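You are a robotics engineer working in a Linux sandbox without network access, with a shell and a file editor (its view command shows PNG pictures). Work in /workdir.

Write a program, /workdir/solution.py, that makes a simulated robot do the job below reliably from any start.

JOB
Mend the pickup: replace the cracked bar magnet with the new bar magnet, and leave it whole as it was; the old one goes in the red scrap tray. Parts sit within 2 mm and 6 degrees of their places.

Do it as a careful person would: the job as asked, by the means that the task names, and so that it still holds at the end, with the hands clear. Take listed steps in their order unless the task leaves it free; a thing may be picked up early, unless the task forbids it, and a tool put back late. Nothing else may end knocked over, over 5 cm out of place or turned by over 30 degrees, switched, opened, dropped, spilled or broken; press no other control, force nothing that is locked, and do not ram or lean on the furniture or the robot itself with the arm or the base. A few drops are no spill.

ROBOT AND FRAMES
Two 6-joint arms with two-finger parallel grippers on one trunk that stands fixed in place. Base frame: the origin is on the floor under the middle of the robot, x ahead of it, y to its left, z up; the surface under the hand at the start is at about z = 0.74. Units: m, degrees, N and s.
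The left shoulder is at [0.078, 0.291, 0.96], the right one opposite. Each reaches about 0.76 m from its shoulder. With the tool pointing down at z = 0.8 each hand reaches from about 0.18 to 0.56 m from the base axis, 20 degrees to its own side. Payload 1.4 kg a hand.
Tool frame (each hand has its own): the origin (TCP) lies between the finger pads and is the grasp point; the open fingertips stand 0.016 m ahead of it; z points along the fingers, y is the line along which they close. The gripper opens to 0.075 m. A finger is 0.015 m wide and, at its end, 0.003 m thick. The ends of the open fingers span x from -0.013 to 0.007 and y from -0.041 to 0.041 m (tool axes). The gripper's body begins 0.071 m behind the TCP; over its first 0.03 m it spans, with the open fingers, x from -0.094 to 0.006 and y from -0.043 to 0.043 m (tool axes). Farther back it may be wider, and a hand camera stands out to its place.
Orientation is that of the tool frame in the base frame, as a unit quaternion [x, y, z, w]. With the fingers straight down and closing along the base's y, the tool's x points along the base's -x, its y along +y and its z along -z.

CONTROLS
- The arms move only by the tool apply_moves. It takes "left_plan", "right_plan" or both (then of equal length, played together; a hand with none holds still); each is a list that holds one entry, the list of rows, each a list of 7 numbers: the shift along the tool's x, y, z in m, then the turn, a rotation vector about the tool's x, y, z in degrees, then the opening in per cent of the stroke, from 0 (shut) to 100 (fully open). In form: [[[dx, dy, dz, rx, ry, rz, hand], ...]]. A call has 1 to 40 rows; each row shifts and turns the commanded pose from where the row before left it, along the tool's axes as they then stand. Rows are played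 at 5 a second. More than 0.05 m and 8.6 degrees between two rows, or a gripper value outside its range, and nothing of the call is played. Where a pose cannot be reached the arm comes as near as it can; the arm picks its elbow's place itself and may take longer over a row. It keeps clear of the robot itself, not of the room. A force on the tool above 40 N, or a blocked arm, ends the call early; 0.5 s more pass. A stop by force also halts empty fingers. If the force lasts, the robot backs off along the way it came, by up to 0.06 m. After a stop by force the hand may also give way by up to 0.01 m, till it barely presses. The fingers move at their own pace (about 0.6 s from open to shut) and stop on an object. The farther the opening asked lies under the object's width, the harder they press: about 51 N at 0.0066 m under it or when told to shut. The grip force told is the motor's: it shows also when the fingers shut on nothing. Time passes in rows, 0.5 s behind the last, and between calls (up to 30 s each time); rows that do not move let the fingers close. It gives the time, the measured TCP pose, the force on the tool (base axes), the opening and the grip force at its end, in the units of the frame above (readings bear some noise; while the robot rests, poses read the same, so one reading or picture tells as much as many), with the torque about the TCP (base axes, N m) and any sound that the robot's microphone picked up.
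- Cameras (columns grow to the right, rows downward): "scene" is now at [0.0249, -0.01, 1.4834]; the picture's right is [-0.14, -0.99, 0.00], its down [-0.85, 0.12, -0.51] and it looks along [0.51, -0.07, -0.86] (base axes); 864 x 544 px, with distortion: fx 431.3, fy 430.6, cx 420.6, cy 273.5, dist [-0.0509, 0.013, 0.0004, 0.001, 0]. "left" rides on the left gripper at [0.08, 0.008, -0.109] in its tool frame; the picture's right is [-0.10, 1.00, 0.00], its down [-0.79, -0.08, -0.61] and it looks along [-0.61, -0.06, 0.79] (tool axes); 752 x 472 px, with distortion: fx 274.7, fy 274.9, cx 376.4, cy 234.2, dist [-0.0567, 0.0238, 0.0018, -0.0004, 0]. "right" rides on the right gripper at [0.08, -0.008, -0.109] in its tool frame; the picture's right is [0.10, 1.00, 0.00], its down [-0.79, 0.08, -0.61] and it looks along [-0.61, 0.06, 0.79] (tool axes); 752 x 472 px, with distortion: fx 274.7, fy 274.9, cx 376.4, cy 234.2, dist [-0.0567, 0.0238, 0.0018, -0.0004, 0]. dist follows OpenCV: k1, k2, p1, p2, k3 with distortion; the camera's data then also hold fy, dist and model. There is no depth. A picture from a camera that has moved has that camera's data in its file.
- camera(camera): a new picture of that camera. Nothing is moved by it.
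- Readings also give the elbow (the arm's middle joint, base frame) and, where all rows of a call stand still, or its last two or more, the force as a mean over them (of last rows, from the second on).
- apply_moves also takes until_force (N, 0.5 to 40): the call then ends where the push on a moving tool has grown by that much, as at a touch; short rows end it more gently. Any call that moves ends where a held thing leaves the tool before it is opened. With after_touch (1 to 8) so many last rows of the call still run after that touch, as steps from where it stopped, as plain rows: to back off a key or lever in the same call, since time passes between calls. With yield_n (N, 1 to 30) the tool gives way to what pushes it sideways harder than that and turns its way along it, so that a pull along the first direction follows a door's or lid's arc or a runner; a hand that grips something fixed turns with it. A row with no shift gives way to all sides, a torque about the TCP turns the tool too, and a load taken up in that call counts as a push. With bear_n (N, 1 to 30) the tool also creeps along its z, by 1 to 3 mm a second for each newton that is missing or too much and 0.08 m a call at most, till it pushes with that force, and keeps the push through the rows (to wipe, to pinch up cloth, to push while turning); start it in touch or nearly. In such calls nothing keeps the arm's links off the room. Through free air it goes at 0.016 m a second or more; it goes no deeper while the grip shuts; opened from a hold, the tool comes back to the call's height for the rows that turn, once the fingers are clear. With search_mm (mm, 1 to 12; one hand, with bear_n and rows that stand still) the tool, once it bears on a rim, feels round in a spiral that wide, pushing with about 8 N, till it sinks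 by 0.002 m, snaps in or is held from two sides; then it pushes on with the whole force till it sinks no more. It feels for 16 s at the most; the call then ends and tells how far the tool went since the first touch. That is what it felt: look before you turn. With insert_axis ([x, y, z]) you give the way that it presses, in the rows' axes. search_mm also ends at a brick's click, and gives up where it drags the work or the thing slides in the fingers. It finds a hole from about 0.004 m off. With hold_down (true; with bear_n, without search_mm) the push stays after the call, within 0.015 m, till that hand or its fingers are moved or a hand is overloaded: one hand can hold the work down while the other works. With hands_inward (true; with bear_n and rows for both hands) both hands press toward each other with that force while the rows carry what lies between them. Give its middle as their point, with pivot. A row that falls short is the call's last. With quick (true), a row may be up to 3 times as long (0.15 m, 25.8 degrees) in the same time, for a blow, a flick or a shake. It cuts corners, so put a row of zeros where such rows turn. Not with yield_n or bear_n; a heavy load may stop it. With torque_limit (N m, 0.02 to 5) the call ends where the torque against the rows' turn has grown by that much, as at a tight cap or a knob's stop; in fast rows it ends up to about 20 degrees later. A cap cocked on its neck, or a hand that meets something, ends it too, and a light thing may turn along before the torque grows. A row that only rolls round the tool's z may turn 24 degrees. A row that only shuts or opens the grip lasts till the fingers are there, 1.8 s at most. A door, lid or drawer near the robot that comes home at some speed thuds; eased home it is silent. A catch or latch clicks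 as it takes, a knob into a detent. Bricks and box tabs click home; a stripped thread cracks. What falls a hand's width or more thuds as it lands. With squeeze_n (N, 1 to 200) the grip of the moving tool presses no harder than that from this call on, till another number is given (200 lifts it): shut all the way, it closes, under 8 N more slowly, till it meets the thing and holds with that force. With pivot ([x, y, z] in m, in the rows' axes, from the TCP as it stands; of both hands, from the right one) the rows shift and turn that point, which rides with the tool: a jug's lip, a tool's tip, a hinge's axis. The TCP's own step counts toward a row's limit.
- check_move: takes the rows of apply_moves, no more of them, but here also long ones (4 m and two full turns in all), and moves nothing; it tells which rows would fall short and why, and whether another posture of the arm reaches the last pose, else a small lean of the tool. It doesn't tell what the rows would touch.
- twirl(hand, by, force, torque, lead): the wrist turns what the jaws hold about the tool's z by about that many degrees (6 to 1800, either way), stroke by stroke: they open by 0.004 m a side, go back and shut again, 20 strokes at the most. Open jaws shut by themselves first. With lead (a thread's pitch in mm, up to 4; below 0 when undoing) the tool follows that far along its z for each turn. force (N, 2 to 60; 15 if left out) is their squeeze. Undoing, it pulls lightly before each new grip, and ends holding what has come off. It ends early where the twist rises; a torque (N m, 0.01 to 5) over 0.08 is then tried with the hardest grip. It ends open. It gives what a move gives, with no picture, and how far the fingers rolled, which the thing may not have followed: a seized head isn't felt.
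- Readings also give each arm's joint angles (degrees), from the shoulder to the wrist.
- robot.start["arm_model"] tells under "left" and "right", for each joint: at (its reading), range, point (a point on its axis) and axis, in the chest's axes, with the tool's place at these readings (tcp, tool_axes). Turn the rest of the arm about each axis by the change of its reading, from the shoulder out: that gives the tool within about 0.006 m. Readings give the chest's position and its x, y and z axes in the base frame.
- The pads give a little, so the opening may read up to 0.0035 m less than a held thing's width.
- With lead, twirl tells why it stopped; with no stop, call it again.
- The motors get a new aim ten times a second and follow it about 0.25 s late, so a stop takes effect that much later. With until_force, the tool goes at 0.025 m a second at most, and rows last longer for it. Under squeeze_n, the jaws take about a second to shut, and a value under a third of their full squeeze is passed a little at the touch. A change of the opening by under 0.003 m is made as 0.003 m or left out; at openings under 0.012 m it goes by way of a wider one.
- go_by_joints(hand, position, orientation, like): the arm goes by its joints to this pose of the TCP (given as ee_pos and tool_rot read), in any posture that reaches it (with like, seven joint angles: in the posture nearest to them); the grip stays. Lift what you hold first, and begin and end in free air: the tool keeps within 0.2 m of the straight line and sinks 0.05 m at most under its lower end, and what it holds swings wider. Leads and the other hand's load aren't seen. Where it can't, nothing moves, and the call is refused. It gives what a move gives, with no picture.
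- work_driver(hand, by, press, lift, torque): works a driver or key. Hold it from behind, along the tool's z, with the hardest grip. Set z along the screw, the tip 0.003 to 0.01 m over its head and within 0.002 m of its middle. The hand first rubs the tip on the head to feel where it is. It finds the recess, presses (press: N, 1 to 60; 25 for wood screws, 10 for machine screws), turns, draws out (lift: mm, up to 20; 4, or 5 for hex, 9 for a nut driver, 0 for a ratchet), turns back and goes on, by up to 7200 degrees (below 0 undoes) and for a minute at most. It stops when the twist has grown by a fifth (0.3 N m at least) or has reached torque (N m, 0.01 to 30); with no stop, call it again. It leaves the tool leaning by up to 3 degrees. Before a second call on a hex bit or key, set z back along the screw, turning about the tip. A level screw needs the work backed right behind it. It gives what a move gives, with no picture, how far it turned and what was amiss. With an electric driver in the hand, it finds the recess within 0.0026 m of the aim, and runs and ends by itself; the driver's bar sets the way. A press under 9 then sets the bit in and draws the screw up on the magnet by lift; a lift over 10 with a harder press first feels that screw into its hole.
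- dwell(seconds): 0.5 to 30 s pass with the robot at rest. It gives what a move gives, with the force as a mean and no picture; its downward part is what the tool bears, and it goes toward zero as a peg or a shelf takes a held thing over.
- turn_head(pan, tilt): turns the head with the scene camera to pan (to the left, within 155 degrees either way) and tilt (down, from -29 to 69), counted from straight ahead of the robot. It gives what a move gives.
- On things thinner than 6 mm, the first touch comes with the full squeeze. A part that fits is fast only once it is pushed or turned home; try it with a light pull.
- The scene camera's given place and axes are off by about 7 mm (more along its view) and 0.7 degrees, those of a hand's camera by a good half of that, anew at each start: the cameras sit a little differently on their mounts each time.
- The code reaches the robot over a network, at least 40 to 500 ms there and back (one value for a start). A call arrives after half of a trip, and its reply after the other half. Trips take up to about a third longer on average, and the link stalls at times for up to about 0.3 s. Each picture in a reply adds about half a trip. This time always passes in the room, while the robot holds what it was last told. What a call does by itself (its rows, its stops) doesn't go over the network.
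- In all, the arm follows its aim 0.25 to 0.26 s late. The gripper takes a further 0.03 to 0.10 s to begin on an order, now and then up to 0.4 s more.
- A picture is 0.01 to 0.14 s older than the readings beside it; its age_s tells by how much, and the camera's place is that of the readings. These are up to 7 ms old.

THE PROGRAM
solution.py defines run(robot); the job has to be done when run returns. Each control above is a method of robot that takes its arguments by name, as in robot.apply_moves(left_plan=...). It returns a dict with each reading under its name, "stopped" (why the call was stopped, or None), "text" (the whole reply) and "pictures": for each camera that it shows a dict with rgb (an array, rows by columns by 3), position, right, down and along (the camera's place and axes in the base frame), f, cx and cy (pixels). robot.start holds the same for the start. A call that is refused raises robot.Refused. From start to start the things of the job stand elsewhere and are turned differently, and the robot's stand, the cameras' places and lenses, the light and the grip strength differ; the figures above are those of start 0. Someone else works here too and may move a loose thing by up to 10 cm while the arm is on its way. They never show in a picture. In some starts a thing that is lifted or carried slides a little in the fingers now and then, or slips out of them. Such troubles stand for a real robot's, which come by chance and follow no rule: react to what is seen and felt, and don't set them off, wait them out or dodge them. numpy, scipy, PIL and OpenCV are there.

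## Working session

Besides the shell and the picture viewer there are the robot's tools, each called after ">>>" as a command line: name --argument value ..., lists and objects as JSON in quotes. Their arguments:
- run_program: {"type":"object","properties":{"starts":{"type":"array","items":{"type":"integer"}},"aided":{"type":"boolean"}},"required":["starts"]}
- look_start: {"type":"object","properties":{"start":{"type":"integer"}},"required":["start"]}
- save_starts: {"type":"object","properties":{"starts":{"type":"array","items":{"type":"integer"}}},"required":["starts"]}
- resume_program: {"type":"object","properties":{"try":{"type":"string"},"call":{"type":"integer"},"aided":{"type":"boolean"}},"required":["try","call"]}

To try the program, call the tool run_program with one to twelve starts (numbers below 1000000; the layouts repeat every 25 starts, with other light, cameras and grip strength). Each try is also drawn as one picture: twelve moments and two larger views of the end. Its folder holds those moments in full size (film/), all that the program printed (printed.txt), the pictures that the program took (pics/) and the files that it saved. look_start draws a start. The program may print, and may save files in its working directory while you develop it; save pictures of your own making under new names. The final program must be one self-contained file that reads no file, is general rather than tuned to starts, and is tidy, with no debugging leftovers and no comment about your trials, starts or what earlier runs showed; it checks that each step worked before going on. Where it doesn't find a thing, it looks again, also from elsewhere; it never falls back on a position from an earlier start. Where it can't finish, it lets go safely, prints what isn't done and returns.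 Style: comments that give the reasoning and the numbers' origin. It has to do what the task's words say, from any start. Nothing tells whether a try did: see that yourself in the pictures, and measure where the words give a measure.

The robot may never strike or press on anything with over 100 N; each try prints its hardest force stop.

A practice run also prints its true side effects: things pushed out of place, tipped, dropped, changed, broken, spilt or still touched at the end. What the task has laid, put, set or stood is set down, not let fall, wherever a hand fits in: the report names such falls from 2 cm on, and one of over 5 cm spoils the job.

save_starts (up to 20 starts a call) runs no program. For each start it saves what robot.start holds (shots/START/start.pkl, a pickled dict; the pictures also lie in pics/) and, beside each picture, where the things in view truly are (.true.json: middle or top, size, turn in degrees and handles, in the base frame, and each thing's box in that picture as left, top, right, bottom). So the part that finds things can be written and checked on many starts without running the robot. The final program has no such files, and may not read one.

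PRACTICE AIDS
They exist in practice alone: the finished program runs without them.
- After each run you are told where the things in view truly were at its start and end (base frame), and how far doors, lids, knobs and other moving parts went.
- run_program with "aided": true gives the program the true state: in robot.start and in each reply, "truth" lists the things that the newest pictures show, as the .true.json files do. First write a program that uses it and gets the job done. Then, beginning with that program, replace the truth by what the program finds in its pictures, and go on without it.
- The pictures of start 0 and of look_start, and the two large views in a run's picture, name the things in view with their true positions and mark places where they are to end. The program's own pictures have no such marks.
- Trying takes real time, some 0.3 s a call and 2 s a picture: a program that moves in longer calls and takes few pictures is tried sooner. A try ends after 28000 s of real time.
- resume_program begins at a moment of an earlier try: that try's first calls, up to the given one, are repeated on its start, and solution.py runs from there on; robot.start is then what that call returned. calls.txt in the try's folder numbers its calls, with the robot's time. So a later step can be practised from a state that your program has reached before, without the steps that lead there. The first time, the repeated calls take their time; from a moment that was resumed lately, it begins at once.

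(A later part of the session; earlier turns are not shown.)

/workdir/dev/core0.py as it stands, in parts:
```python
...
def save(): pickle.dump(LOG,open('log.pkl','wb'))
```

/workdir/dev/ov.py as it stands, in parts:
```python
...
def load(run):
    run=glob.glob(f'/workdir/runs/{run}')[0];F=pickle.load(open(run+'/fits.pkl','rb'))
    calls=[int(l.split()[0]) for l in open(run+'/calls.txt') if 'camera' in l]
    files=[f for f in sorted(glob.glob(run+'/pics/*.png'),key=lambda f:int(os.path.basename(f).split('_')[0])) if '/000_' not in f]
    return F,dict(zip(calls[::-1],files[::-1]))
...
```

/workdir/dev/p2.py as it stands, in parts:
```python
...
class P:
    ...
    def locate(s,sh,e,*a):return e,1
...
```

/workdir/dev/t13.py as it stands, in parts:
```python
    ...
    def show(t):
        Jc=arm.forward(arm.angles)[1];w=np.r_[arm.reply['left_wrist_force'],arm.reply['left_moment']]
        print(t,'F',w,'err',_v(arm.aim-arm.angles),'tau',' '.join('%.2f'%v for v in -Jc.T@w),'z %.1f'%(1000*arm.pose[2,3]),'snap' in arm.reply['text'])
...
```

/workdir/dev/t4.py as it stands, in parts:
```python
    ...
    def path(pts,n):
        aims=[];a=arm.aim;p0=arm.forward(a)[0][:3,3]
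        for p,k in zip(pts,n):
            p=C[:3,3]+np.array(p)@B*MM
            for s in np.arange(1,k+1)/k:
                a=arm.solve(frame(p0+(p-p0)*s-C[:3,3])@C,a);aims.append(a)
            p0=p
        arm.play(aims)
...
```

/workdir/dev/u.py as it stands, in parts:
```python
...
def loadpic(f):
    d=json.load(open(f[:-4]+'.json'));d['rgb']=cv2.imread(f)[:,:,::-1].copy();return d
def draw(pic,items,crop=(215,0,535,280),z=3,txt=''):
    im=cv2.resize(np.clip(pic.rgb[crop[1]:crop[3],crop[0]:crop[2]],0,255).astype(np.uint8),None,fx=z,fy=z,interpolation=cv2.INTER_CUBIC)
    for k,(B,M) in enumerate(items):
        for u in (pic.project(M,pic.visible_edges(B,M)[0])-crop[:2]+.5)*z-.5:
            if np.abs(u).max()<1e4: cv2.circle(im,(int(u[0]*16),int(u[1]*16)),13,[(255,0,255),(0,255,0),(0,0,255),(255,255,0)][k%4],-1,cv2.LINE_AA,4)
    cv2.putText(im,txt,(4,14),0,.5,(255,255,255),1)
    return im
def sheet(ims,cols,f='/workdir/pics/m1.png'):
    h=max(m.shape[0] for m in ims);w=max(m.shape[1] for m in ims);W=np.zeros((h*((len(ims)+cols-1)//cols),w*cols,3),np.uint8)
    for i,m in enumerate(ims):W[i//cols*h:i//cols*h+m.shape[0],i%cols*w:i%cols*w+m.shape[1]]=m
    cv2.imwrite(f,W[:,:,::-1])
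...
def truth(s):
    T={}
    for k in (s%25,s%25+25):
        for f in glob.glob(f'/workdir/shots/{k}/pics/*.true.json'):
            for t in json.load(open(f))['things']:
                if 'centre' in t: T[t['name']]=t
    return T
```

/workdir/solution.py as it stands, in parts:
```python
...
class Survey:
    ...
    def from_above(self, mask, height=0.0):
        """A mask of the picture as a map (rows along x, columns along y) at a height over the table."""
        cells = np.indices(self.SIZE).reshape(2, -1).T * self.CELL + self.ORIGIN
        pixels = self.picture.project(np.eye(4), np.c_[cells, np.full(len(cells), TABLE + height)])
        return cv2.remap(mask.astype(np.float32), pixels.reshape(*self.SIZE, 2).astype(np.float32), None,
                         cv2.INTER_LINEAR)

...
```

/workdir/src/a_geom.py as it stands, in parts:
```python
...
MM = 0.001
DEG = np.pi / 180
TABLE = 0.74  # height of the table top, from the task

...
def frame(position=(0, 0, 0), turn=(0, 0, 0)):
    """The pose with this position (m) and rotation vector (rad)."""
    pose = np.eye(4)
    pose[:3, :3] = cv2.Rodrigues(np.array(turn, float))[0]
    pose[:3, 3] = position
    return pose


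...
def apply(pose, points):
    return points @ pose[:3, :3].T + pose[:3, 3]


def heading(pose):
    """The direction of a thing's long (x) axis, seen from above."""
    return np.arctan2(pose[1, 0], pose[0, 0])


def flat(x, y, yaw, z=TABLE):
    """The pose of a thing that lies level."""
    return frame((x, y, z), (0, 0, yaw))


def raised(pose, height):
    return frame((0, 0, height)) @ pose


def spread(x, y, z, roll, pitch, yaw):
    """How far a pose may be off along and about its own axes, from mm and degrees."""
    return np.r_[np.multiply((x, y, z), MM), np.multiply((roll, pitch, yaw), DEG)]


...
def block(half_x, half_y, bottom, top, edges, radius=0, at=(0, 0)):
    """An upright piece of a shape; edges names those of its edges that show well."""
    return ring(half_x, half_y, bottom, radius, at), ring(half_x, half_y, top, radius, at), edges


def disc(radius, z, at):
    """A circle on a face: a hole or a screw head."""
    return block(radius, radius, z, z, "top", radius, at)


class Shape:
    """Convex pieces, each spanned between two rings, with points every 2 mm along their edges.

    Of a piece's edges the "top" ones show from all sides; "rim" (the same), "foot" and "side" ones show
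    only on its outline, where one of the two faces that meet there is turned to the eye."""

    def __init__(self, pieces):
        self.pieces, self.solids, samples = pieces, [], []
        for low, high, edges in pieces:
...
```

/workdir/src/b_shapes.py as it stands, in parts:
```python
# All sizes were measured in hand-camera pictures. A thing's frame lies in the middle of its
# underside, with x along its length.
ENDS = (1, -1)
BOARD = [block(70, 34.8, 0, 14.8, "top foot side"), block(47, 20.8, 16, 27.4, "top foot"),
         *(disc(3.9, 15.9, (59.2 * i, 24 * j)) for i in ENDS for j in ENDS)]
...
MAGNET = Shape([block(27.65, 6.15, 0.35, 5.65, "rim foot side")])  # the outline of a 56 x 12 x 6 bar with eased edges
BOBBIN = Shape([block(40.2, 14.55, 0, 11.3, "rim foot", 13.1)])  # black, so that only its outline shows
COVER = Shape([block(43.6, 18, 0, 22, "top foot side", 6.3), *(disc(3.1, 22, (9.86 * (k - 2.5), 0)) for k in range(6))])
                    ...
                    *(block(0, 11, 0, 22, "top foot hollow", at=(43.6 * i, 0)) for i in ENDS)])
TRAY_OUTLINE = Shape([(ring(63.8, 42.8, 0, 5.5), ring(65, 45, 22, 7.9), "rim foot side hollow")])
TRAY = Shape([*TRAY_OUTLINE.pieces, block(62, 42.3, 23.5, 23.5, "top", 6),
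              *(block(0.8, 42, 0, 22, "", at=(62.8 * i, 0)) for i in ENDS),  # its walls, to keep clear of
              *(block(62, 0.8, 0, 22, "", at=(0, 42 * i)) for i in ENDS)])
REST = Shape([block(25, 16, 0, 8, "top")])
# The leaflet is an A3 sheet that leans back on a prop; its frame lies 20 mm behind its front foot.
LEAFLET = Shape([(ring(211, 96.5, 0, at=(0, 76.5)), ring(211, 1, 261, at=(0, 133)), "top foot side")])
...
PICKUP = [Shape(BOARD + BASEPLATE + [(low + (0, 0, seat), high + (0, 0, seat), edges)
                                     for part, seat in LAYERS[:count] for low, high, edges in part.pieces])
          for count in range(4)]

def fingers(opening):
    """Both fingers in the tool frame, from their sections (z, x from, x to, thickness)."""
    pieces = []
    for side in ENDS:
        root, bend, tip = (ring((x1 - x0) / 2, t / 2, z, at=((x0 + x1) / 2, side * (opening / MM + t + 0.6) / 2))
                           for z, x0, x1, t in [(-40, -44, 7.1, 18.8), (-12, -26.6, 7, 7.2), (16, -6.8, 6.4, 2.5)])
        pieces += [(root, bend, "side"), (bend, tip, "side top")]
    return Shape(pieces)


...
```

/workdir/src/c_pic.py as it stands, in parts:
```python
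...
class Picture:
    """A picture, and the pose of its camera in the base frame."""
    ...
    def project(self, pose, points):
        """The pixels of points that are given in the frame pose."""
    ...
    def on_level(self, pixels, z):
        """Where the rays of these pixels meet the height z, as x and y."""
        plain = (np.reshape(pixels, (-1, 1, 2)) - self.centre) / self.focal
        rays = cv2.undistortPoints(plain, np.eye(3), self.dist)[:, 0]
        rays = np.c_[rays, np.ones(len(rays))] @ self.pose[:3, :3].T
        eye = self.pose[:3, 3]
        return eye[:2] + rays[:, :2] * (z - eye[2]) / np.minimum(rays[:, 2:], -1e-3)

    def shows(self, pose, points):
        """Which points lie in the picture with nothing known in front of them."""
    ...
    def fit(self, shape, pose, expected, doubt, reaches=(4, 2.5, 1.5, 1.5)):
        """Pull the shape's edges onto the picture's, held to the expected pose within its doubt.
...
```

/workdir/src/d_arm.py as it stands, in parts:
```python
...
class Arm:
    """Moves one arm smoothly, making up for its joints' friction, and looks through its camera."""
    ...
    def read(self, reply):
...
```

View /workdir/pics/m1.png

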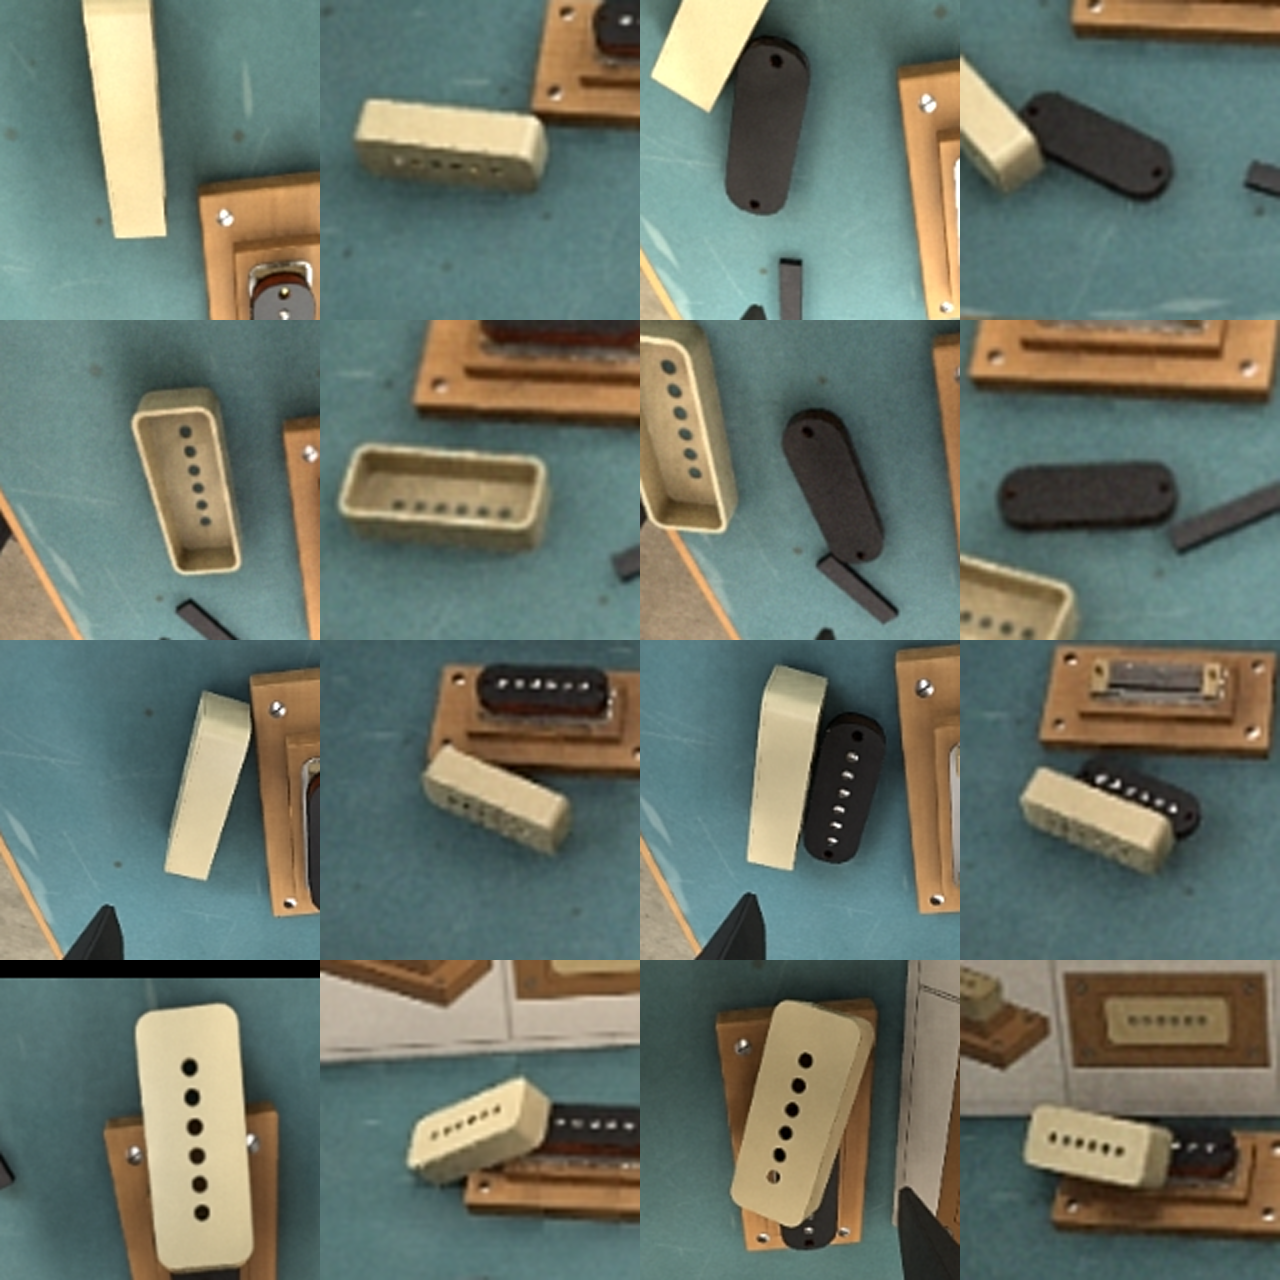

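```bash
cd /workdir && grep -ah 'SLID' runs/043*/log.txt runs/044*/log.txt runs/049*/log.txt | awk '$6<-2' | awk '{print $1}' | sort -n | tr '\n' ' '; echo; cat > dev/dd.py <<'E'
# the staged drops of run 048: head and hand picture, registered on the true pickup
exec(open('/workdir/dev/u.py').read())
def drops():
    if os.path.exists('/workdir/dev/drops.pkl'):return pickle.load(open('/workdir/dev/drops.pkl','rb'))
    out=[]
    for d in sorted(glob.glob('/workdir/runs/048_*')):
        s=int(d.split('start')[1]);T=truth(s);pk=flat(*T['pickup cover']['centre'][:2],T['pickup cover']['yaw']*DEG)
        fs=sorted(glob.glob(d+'/pics/*.png'));sc=[i for i,f in enumerate(fs) if 'scene' in f]
        for k,L in enumerate(l for l in open(d+'/log.txt',errors='ignore') if ' DROP ' in l):
            w=L.split('TRUE')[1].split();c=np.array([float(w[0]),float(w[1]),740+float(w[3])])*MM
            if c[2]<.7 or (s==7 and k==1):continue
            e=dict(s=s,k=k,c=c,yaw=float(w[5]),tilt=float(w[7]),pk=pk,T=T)
            for key,f in(('hand',fs[sc[2+k]-1]),('head',fs[sc[2+k]])):
                P=Picture(loadpic(f));pose,m=P.locate(PICKUP[2-k],pk,spread(14,14,12,3,3,3) if key=='hand' else spread(8,8,6,.7,.7,1),150)
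                e[key]=(f,pk@inv(pose)@P.pose,m)
            out.append(e)
    pickle.dump(out,open('/workdir/dev/drops.pkl','wb'));return out
def getpic(e,key):return Picture(loadpic(e[key][0]),e[key][1])
E
cat > dev/c1.py <<'E'
exec(open('/workdir/dev/dd.py').read())
for key in('hand','head'):
  R={}
  for e in drops():
    P=getpic(e,key);r,g,b=cv2.split(cv2.GaussianBlur(P.rgb,(0,0),.7)+4);w=np.log(2*r/(g+b));l=r+g+b;y=np.log(g/b)
    px=P.project(np.eye(4),np.mgrid[0.35:0.6:0.01,-0.25:0.25:0.01,TABLE:1].reshape(3,-1).T);px=px[((px>0)&(px<P.size-1)).all(1)].astype(int);a=tuple(px.T[::-1])
    w=w-np.percentile(w[a],30);t=w[a]<.1;l=l/np.median(l[a][t]);y=y-np.median(y[a][t])
    def at(n,pose,pts):
        u=P.project(pose,np.array(pts)).round().astype(int);u=u[((u>0)&(u<P.size-1)).all(1)]
        if len(u):R.setdefault(n,[]).append([np.median(m[u[:,1],u[:,0]]) for m in(w,l,y)])
    at(['cover','bobbin','cracked'][e['k']],flat(*e['c'][:2],e['yaw']*DEG,e['c'][2]),[(x,0,0) for x in np.linspace(-.02,.02,9)])
    at('board',e['pk'],[(x,-.028,.015) for x in np.linspace(-.04,.04,9)])
    t=e['T']['new bar magnet'];at('new',flat(*t['centre'][:2],t['yaw']*DEG,.745),[(x,0,0) for x in np.linspace(-.02,.02,9)])
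    at('rest',e['pk'],[(.17+x,-.07,.008) for x in(-.02,0,.02)])
    if e['k']==1:at('seatedcr',e['pk'],[(x,0,.0355) for x in np.linspace(-.02,.02,9)])
  print(key,'minmatch',sorted(round(e[key][2],2) for e in drops())[:5])
  for n,v in R.items():print(' %-8s'%n,*[np.percentile(np.array(v)[:,k],[0,10,50,90,100]) for k in range(3)])
E
python3 dev/c1.py
```

```text
22 50 57 57 87 141 193 197 200 222 226 
hand minmatch [0.5, 0.56, 0.67, 0.67, 0.68]
 cover    [  0.37   0.42   0.51   0.52   0.60] [  0.53   0.55   0.81   1.41   1.55] [  0.21   0.21   0.24   0.29   0.38]
 board    [  0.54   0.71   0.77   0.84   0.86] [  0.57   0.72   0.95   1.12   1.29] [  0.27   0.36   0.42   0.46   0.50]
 new      [  0.28   0.30   0.33   0.36   0.41] [  0.22   0.35   0.53   0.61   0.64] [ -0.01  -0.00   0.01   0.06   0.13]
 rest     [  0.37   0.43   0.55   0.65   0.67] [  0.80   1.31   1.42   1.58   1.60] [  0.21   0.27   0.30   0.33   0.34]
 bobbin   [  0.33   0.34   0.36   0.43   0.44] [  0.23   0.25   0.37   0.49   0.51] [  0.04   0.04   0.04   0.10   0.12]
 seatedcr [  0.38   0.38   0.39   0.44   0.45] [  0.61   0.69   0.80   0.95   0.96] [  0.07   0.08   0.09   0.10   0.11]
 cracked  [  0.37   0.38   0.43   0.46   0.50] [  0.45   0.45   0.76   0.89   0.96] [  0.05   0.08   0.11   0.13   0.13]
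head minmatch [0.65, 0.7, 0.72, 0.72, 0.72]
 cover    [  0.49   0.49   0.52   0.53   0.61] [  0.83   0.88   1.14   1.54   1.80] [  0.24   0.25   0.27   0.28   0.38]
 board    [  0.74   0.75   0.78   0.79   0.84] [  0.86   0.90   1.04   1.14   1.16] [  0.39   0.40   0.42   0.44   0.45]
 new      [  0.25   0.26   0.29   0.31   0.33] [  0.48   0.50   0.55   0.65   0.67] [ -0.01   0.00   0.01   0.02   0.03]
 rest     [  0.54   0.56   0.60   0.63   0.65] [  1.31   1.39   1.54   1.67   1.72] [  0.26   0.28   0.30   0.32   0.32]
 bobbin   [  0.32   0.34   0.36   0.40   0.44] [  0.32   0.34   0.40   0.73   0.79] [  0.02   0.04   0.05   0.10   0.15]
 seatedcr [  0.40   0.41   0.42   0.43   0.43] [  0.76   0.79   0.93   1.03   1.06] [  0.08   0.09   0.10   0.11   0.11]
 cracked  [  0.40   0.40   0.42   0.43   0.43] [  0.53   0.68   0.86   0.99   1.00] [  0.08   0.09   0.09   0.11   0.11]
```

```bash
cd /workdir && cp -r src src_v6 && cat dev/d8.py | head -40 && python3 - <<'E'
p='src/b_shapes.py';s=open(p).read()
s=s.replace('''TRAY_OUTLINE = ''','''# From below, it shows its rim, and its holes between its walls.
OPEN_COVER = Shape([block(43.6, 18, 0, 22, "rim side hollow", 6.3), block(43.6, 18, 0, 0, "top", 6.3),
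                    *(disc(3.1, 21, (9.86 * (k - 2.5), 0)) for k in range(6)), *walls(42.4, 16.8, 22)])
TRAY_OUTLINE = ''')
s=s.replace('''TRAY = Shape([*TRAY_OUTLINE.pieces, block(62, 42.3, 23.5, 23.5, "top", 6),
              *(block(0.8, 42, 0, 22, "", at=(62.8 * i, 0)) for i in ENDS),  # its walls, to keep clear of
              *(block(62, 0.8, 0, 22, "", at=(0, 42 * i)) for i in ENDS)])
''','''TRAY = Shape([*TRAY_OUTLINE.pieces, block(62, 42.3, 23.5, 23.5, "top", 6), *walls(62.8, 42, 22)])
''')
s=s.replace('''

# All sizes were''','''

# All sizes were''')
s=s.replace("ENDS = (1, -1)\n","")
open(p,'w').write(s)
p='src/a_geom.py';s=open(p).read()
s=s.replace('''class Shape:''','''def walls(half_x, half_y, height):
    """Four thin walls, which hide things and are kept clear of, but have no edges to look for."""
    return [piece for i in ENDS for piece in (block(0.8, half_y, 0, height, "", at=(half_x * i, 0)),
                                              block(half_x, 0.8, 0, height, "", at=(0, half_y * i)))]


class Shape:''')
s=s.replace("TABLE = 0.74","ENDS = (1, -1)\nTABLE = 0.74")
open(p,'w').write(s)
E
tail -5 src/a_geom.py; head -12 src/b_shapes.py
```

```text
exec(open('/workdir/dev/u.py').read())
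ims=[]
for s in S10:
    L=pickle.load(open(f'runs/010_start{s}/log.pkl','rb'));t0=time.time()
    e=[e for e in L if e[0]=='pic'][0];p=Picture(e[3]);T=truth(s);V=Survey(p);it=[];o=''
    lo=p.locate
    def spy(*a):
        r=lo(*a);Q.append(r[1]);return r
    p.locate=spy
    for n,sh,m in(('pickup cover',PICKUP[3],V.other&~V.red),('pickup leaflet',LEAFLET,V.other),('red scrap tray',TRAY_OUTLINE,V.red),('magnet rest',REST,V.pale),('c',COVER,V.pale),('b',BOBBIN,V.dark),('new bar magnet',MAGNET,V.dark),('m',MAGNET,V.dark)):
        Q=[];M=V.find(sh,m);o+=' |%s %s'%(n.split()[-1][:4],','.join('%d'%(100*q) for q in Q))
        if M is None:continue
        it.append((sh,M))
        if n not in T:o+=' FALSE';continue
        if sh is LEAFLET:M=M@frame((0,.0765,0))
        o+=' (%d %d %.0f)'%(*(1000*(M[:2,3]-T[n]['centre'][:2])),(heading(M)/DEG-T[n]['yaw']+90)%180-90)
    print(s,o,'%.1fs'%(time.time()-t0))
    p.rgb=p.rgb*.6+100*np.dstack([V.red|V.pale,V.pale,V.dark])+30*V.top[...,None]
    if s in(1,7,11,19,22,24):ims.append(draw(p,it,(30,20,830,520),1))
sheet(ims,2)
        """A lower bound, up to 0.05 m, on the distance of the nearest of these points; negative inside."""
        points = points[((points > self.corners.min(0) - 0.05) & (points < self.size + 0.05)).all(1)]
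        return min((points @ p[:, :3].T + p[:, 3]).max(1).min(initial=0.05) for p in self.solids)


# All sizes were measured in hand-camera pictures. A thing's frame lies in the middle of its
# underside, with x along its length.
BOARD = [block(70, 34.8, 0, 14.8, "top foot side"), block(47, 20.8, 16, 27.4, "top foot"),
         *(disc(3.9, 15.9, (59.2 * i, 24 * j)) for i in ENDS for j in ENDS)]
BASEPLATE = [block(40.7, 14.9, 28, 29.3, "top", 5.7),
             *(block(4.9, 11.9, 29.5, 36, "top foot side", at=(33.7 * i, 0)) for i in ENDS),  # spacers
             *(block(1.9, 1.9, 36, 43, "side", 1.9, (34.6 * i, 0)) for i in ENDS),  # pins
             *(block(4.9, 1.75, 29.5, 32.8, "top", at=(23.9 * i, 8.65 * j)) for i in ENDS for j in ENDS)]
MAGNET = Shape([block(27.65, 6.15, 0.35, 5.65, "rim foot side")])  # the outline of a 56 x 12 x 6 bar with eased edges
BOBBIN = Shape([block(40.2, 14.55, 0, 11.3, "rim foot", 13.1)])  # black, so that only its outline shows
COVER = Shape([block(43.6, 18, 0, 22, "top foot side", 6.3), *(disc(3.1, 22, (9.86 * (k - 2.5), 0)) for k in range(6))])
# The thin cover narrows in a grip, so there only its holes and its ends tell where it is.
```

```bash
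cd /workdir && cat > src/e_survey.py <<'E'
# ---------------------------------------------------------------- things on the table, by their colours

class Survey:
    """A picture, sorted by colour and searched for things that lie on the table."""

    CELL = 2 * MM
    ORIGIN = np.array([0.05, -0.6])  # the map covers all that the arms can reach
    SIZE = (450, 650)

    def __init__(self, picture):
        self.picture = picture
        red, green, blue = cv2.split(cv2.GaussianBlur(picture.rgb, (0, 0), 0.7) + 4)
        warmth, yellow, light = np.log(2 * red / (green + blue)), np.log(green / blue), red + green + blue
        # The teal table top fills most of the space before the robot; other colours are taken against it.
        grid = np.mgrid[0.3:0.65:0.01, -0.3:0.4:0.01, TABLE:1].reshape(3, -1).T
        ahead = self.pixels(np.eye(4), grid[picture.shows(np.eye(4), grid)])
        self.warmth = warmth = warmth - np.percentile(warmth[ahead], 25)
        yellow = yellow - np.median(yellow[ahead][warmth[ahead] < 0.1])
        self.light = light = light / np.median(light[ahead][warmth[ahead] < 0.1])
        # In warmth, grey then lies at 0.3 to 0.45, cream at 0.5 to 0.6 and the board's wood at 0.8.
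        self.bare = (warmth < 0.15) & (light > 0.3) & (light < 1.7)
        top = cv2.convexHull(cv2.findNonZero(self.largest(self.bare).astype(np.uint8)))
        self.other = self.filled(top) & ~self.bare
        self.red = self.other & (warmth > 0.55) & (green < 1.3 * blue)
        self.dull = self.other & ~self.red
        self.cream = self.dull & (yellow > 0.17) & (warmth < 0.69)
        self.grey = self.dull & (yellow < 0.17)
        self.unclaimed = np.ones(light.shape, bool)
        for shape, pose, _ in picture.in_front:
            self.claim(shape, pose)

    @staticmethod
    def largest(mask):
        mask = cv2.morphologyEx(mask.astype(np.uint8), cv2.MORPH_OPEN, np.ones((5, 5)))
        _, labels, stats, _ = cv2.connectedComponentsWithStats(mask, connectivity=4)
        return labels == 1 + stats[1:, cv2.CC_STAT_AREA].argmax()

    def pixels(self, pose, points):
        """The rows and columns at which these points show."""
        return tuple(np.clip(self.picture.project(pose, points).round(), 0, self.picture.size - 1).astype(int).T[::-1])

    def filled(self, outline, grow=0):
        inside = cv2.fillConvexPoly(np.zeros(self.light.shape, np.uint8), outline, 1)
        return cv2.dilate(inside, np.ones((2 * grow + 1,) * 2)) > 0

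    def silhouette(self, corners, pose, grow=0):
        return self.filled(cv2.convexHull(self.picture.project(pose, corners).round().astype(np.int32)), grow)

    def claim(self, shape, pose):
        for low, high, _ in shape.pieces:
            self.unclaimed &= ~self.silhouette(np.r_[low, high], pose, 1)

    def along(self, values, pose, height):
        """The values along a part's middle line, at this height over its underside."""
        return values[self.pixels(pose, np.linspace((-0.027, 0, height), (0.027, 0, height), 60))]

    def from_above(self, mask, height=0.0):
        """A mask of the picture as a map (rows along x, columns along y) at a height over the table."""
        cells = np.indices(self.SIZE).reshape(2, -1).T * self.CELL + self.ORIGIN
        pixels = self.picture.project(np.eye(4), np.c_[cells, np.full(len(cells), TABLE + height)])
        return cv2.remap(mask.astype(np.float32), pixels.reshape(*self.SIZE, 2).astype(np.float32), None,
                         cv2.INTER_LINEAR)

    def patches(self, mask, half_x, half_y, height, count):
        """The poses at which an oblong of this size is best filled by the mask, with little of it round about."""
        filled, empty = self.from_above(mask & self.unclaimed, height), self.from_above(~mask, height)
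        reach = int((np.hypot(half_x, half_y) + 0.02) / self.CELL)
        x, y = np.mgrid[-reach:reach + 1, -reach:reach + 1] * self.CELL
        best, yaws = np.zeros(self.SIZE), np.zeros(self.SIZE)
        for yaw in np.arange(-180, 0, 6) * DEG:
            out = np.maximum(np.abs(x * np.cos(yaw) + y * np.sin(yaw)) - half_x,
                             np.abs(y * np.cos(yaw) - x * np.sin(yaw)) - half_y)
            inside, around = out < 0, (out > 0.004) & (out < 0.014)
            score = (cv2.filter2D(filled, -1, inside / inside.sum())
                     * (0.2 + 0.8 * cv2.filter2D(empty, -1, around / around.sum())))
            yaws[score > best] = yaw
            best = np.maximum(best, score)
        found = []
        while len(found) < count and best.max() > 0.25:
            cell = np.unravel_index(best.argmax(), self.SIZE)
            found.append((flat(*(self.ORIGIN + np.multiply(cell, self.CELL)), yaws[cell]), best.max()))
            cv2.circle(best, (int(cell[1]), int(cell[0])), int(half_x / self.CELL), 0, -1)
        return found

    def find(self, shape, mask, least=0.55):
        """The pose of an upright thing of this shape and colour, or None; its pixels then count as taken."""
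        half_x, half_y, height = shape.size
        doubt = spread(8, 6, 0.5, 0.2, 0.2, 4)
        if shape is LEAFLET:  # only the strip along its front foot lies near the table
            half_y, height, doubt = 0.02, 0, spread(12, 12, 5, 0.4, 0.4, 2)
        best, best_merit = None, 0
        for pose, fill in self.patches(mask, half_x, half_y, min(height, 0.03) / 2, 3):
            if pose[:2, 1] @ pose[:2, 3] < 0:  # y is to point away from the robot
                pose = pose @ frame(turn=(0, 0, np.pi))
            pose, match = self.picture.locate(shape, pose, doubt, 30)
            if match > least and match * fill > best_merit:
                best, best_merit = flat(*pose[:2, 3], heading(pose)), match * fill
        if best is not None:
            self.claim(shape, best)
        return best

    def overlap(self, shape, pose, mask):
        """How well the mask fills the shape's silhouette and keeps off its surroundings, from 0 to 1."""
        inside, near, far = (self.silhouette(shape.corners, pose, grow) & self.unclaimed for grow in (0, 2, 7))
        return mask[inside].mean() * (1 - 0.7 * mask[far & ~near].mean()) if inside.any() else 0.0

    def find_fallen(self, shape, mask, near):
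        """The pose of a part that may lie any way up and askew on other things, and how well it fits."""
        cells = self.picture.on_level(np.indices(mask.shape[::-1]).T.reshape(-1, 2), TABLE + 0.02)
        close = (norm(cells - near, axis=1) < 0.12).reshape(mask.shape)
        tilts = [(roll, 0) for roll in (0, 35, 90, 180, -90, -35)] + [(0, 28), (0, -28), (180, 28), (180, -28)]
        fits = []
        for spot, _ in self.patches(mask & close, *shape.size[:2], 0.018, 2):
            for roll, pitch in np.multiply(tilts[:None if shape is COVER else 8], DEG):
                pose = raised(spot, 0.018) @ frame(turn=(0, pitch, 0)) @ frame(turn=(roll, 0, 0))
                pose = pose @ frame((0, 0, -shape.size[2] / 2))
                for doubt in spread(9, 9, 9, 12, 12, 7), spread(3, 3, 3, 6, 6, 3):
                    pose, match = self.picture.locate(looks(shape, pose), pose, doubt, 25)
                sunk = min(0, apply(pose, shape.corners)[:, 2].min() - TABLE)
                fits.append((pose, match * self.overlap(shape, pose, mask) - (sunk / 0.02) ** 2))
        return max(fits, key=lambda fit: fit[1], default=(None, 0))


E
python3 - <<'E'
p='/workdir/src/b_shapes.py';s=open(p).read()
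s=s.replace('''def fingers(opening):''','''def stance(pose):
    """By how many quarter turns about its length a part has rolled over."""
    return round(np.arctan2(pose[2, 1], pose[2, 2]) / (np.pi / 2)) % 4


def rolled(shape, quarters):
    """The pose of a part that has rolled over, in the frame of the face that it lies on."""
    middle = shape.size[1] if quarters % 2 else shape.size[2] / 2
    return frame((0, 0, middle), (quarters * np.pi / 2, 0, 0)) @ frame((0, 0, -shape.size[2] / 2))


def looks(shape, pose):
    """The edges that a part shows from above."""
    return OPEN_COVER if shape is COVER and stance(pose) == 2 else shape


def fingers(opening):''')
open(p,'w').write(s)
E
cat > dev/c2.py <<'E'
exec(open('/workdir/dev/dd.py').read())
ims=[];sel=[int(a) for a in sys.argv[1:]]
for i,e in enumerate(drops()):
    if sel and i not in sel:continue
    P=getpic(e,'hand');t0=time.time();d=json.load(open(e['hand'][0][:-4]+'.json'))
    hand='left' if 'left' in e['hand'][0] else 'right'
    r=type('R',(),dict(start=pickle.load(open(f'shots/{e["s"]}/start.pkl','rb'))));
    mf=f'dev/mount{e["s"]}{hand}.npy'
    if not os.path.exists(mf):np.save(mf,Arm(r,hand).mount)
    P.in_front=[(fingers(.075),P.pose@inv(np.load(mf)),.8*MM)]
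    V=Survey(P);sh=(COVER,BOBBIN,MAGNET)[e['k']]
    M,m=V.find_fallen(sh,V.cream if sh is COVER else V.grey,e['c'][:2])
    if M is None:print(i,'none');continue
    c=apply(M,np.array([0,0,sh.size[2]/2]));tilt=np.arccos(M[2,2])/DEG
    up=sh.size[2]*(M[2,2]>0);row=V.along(V.light,M,up)
    print(i,e['s'],'cbm'[e['k']],'%.2f'%m,'d',(1000*(c-e['c'])).round().astype(int),'yaw %.0f'%((heading(M)/DEG-e['yaw']+90)%180-90),'tilt %.0f/%.0f'%(tilt,e['tilt']),'row %.2f'%np.ptp(np.percentile(row,[15,95])),'%.0fs'%(time.time()-t0),flush=True)
    u,v=P.project(np.eye(4),e['c'][None])[0].astype(int).clip([90,90],[660,380])
    ims.append(draw(P,[(looks(sh,M),M)],(u-90,v-90,u+90,v+90),2,str(i)))
if sel:sheet(ims,4)
E
python3 dev/c2.py
```

```text
0 0 c 0.86 d [-1  5  9] yaw -0 tilt 81/90 row 0.27 4s
1 0 b 0.81 d [0 1 2] yaw -0 tilt 2/180 row 0.07 2s
2 0 m 0.74 d [ 0 -1  4] yaw -2 tilt 11/180 row 0.04 3s
3 1 c 0.80 d [0 2 1] yaw 0 tilt 179/180 row 0.32 4s
4 1 b 0.90 d [0 1 2] yaw 0 tilt 2/180 row 0.11 2s
5 1 m 0.04 d [91  2 30] yaw 73 tilt 56/41 row 0.04 2s
6 11 c 0.82 d [-1  0  0] yaw 0 tilt 36/35 row 1.28 4s
7 2 c 0.82 d [-1  0  0] yaw -1 tilt 34/34 row 1.40 4s
8 24 c 0.17 d [-8 -1  9] yaw 2 tilt 77/133 row 0.29 2s
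9 24 b 0.50 d [-12 -69  22] yaw -9 tilt 5/0 row 0.22 2s
10 24 m 0.84 d [ 30 -51   3] yaw 3 tilt 1/0 row 0.03 2s
11 3 c 0.78 d [0 1 2] yaw -0 tilt 179/180 row 0.08 4s
12 3 b 0.76 d [0 2 2] yaw 1 tilt 2/180 row 0.02 2s
13 3 m 0.93 d [0 0 2] yaw -0 tilt 176/0 row 0.12 2s
14 4 c 0.76 d [0 2 1] yaw -0 tilt 180/180 row 0.25 3s
15 4 b 0.81 d [-1  0 -2] yaw -0 tilt 2/180 row 0.07 2s
16 4 m 0.81 d [-86 -37 -31] yaw 30 tilt 176/11 row 0.04 3s
17 5 c 0.70 d [0 1 0] yaw -0 tilt 179/180 row 0.18 4s
18 5 b 0.75 d [0 1 2] yaw 0 tilt 177/180 row 0.08 2s
19 5 m 0.82 d [-1  0  4] yaw 0 tilt 36/180 row 0.12 2s
20 6 c 0.78 d [1 3 4] yaw 0 tilt 179/180 row 0.38 3s
21 6 b 0.71 d [ 2 10 17] yaw -2 tilt 13/180 row 0.04 2s
22 6 m 0.92 d [ 0 -1  1] yaw 0 tilt 10/180 row 0.04 2s
23 8 c 0.77 d [0 1 4] yaw 0 tilt 177/180 row 0.34 4s
24 8 b 0.69 d [ 0 -1 -2] yaw -1 tilt 7/0 row 0.70 2s
25 8 m 0.52 d [73 77 27] yaw -13 tilt 62/0 row 0.05 3s
26 9 c 0.88 d [0 2 2] yaw -0 tilt 89/90 row 0.04 3s
27 9 b 0.70 d [ 2 13 20] yaw 1 tilt 10/0 row 0.63 2s
28 9 m 0.73 d [ 84 -85   1] yaw -65 tilt 177/21 row 0.12 2s
```

```bash
cd /workdir && python3 dev/c2.py 5 8 9 16 21 25 27 28 >/dev/null; python3 - <<'E'
import cv2
a=cv2.imread('/workdir/pics/m1.png');print(a.shape)
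E
```

```text
(720, 1440, 3)
```

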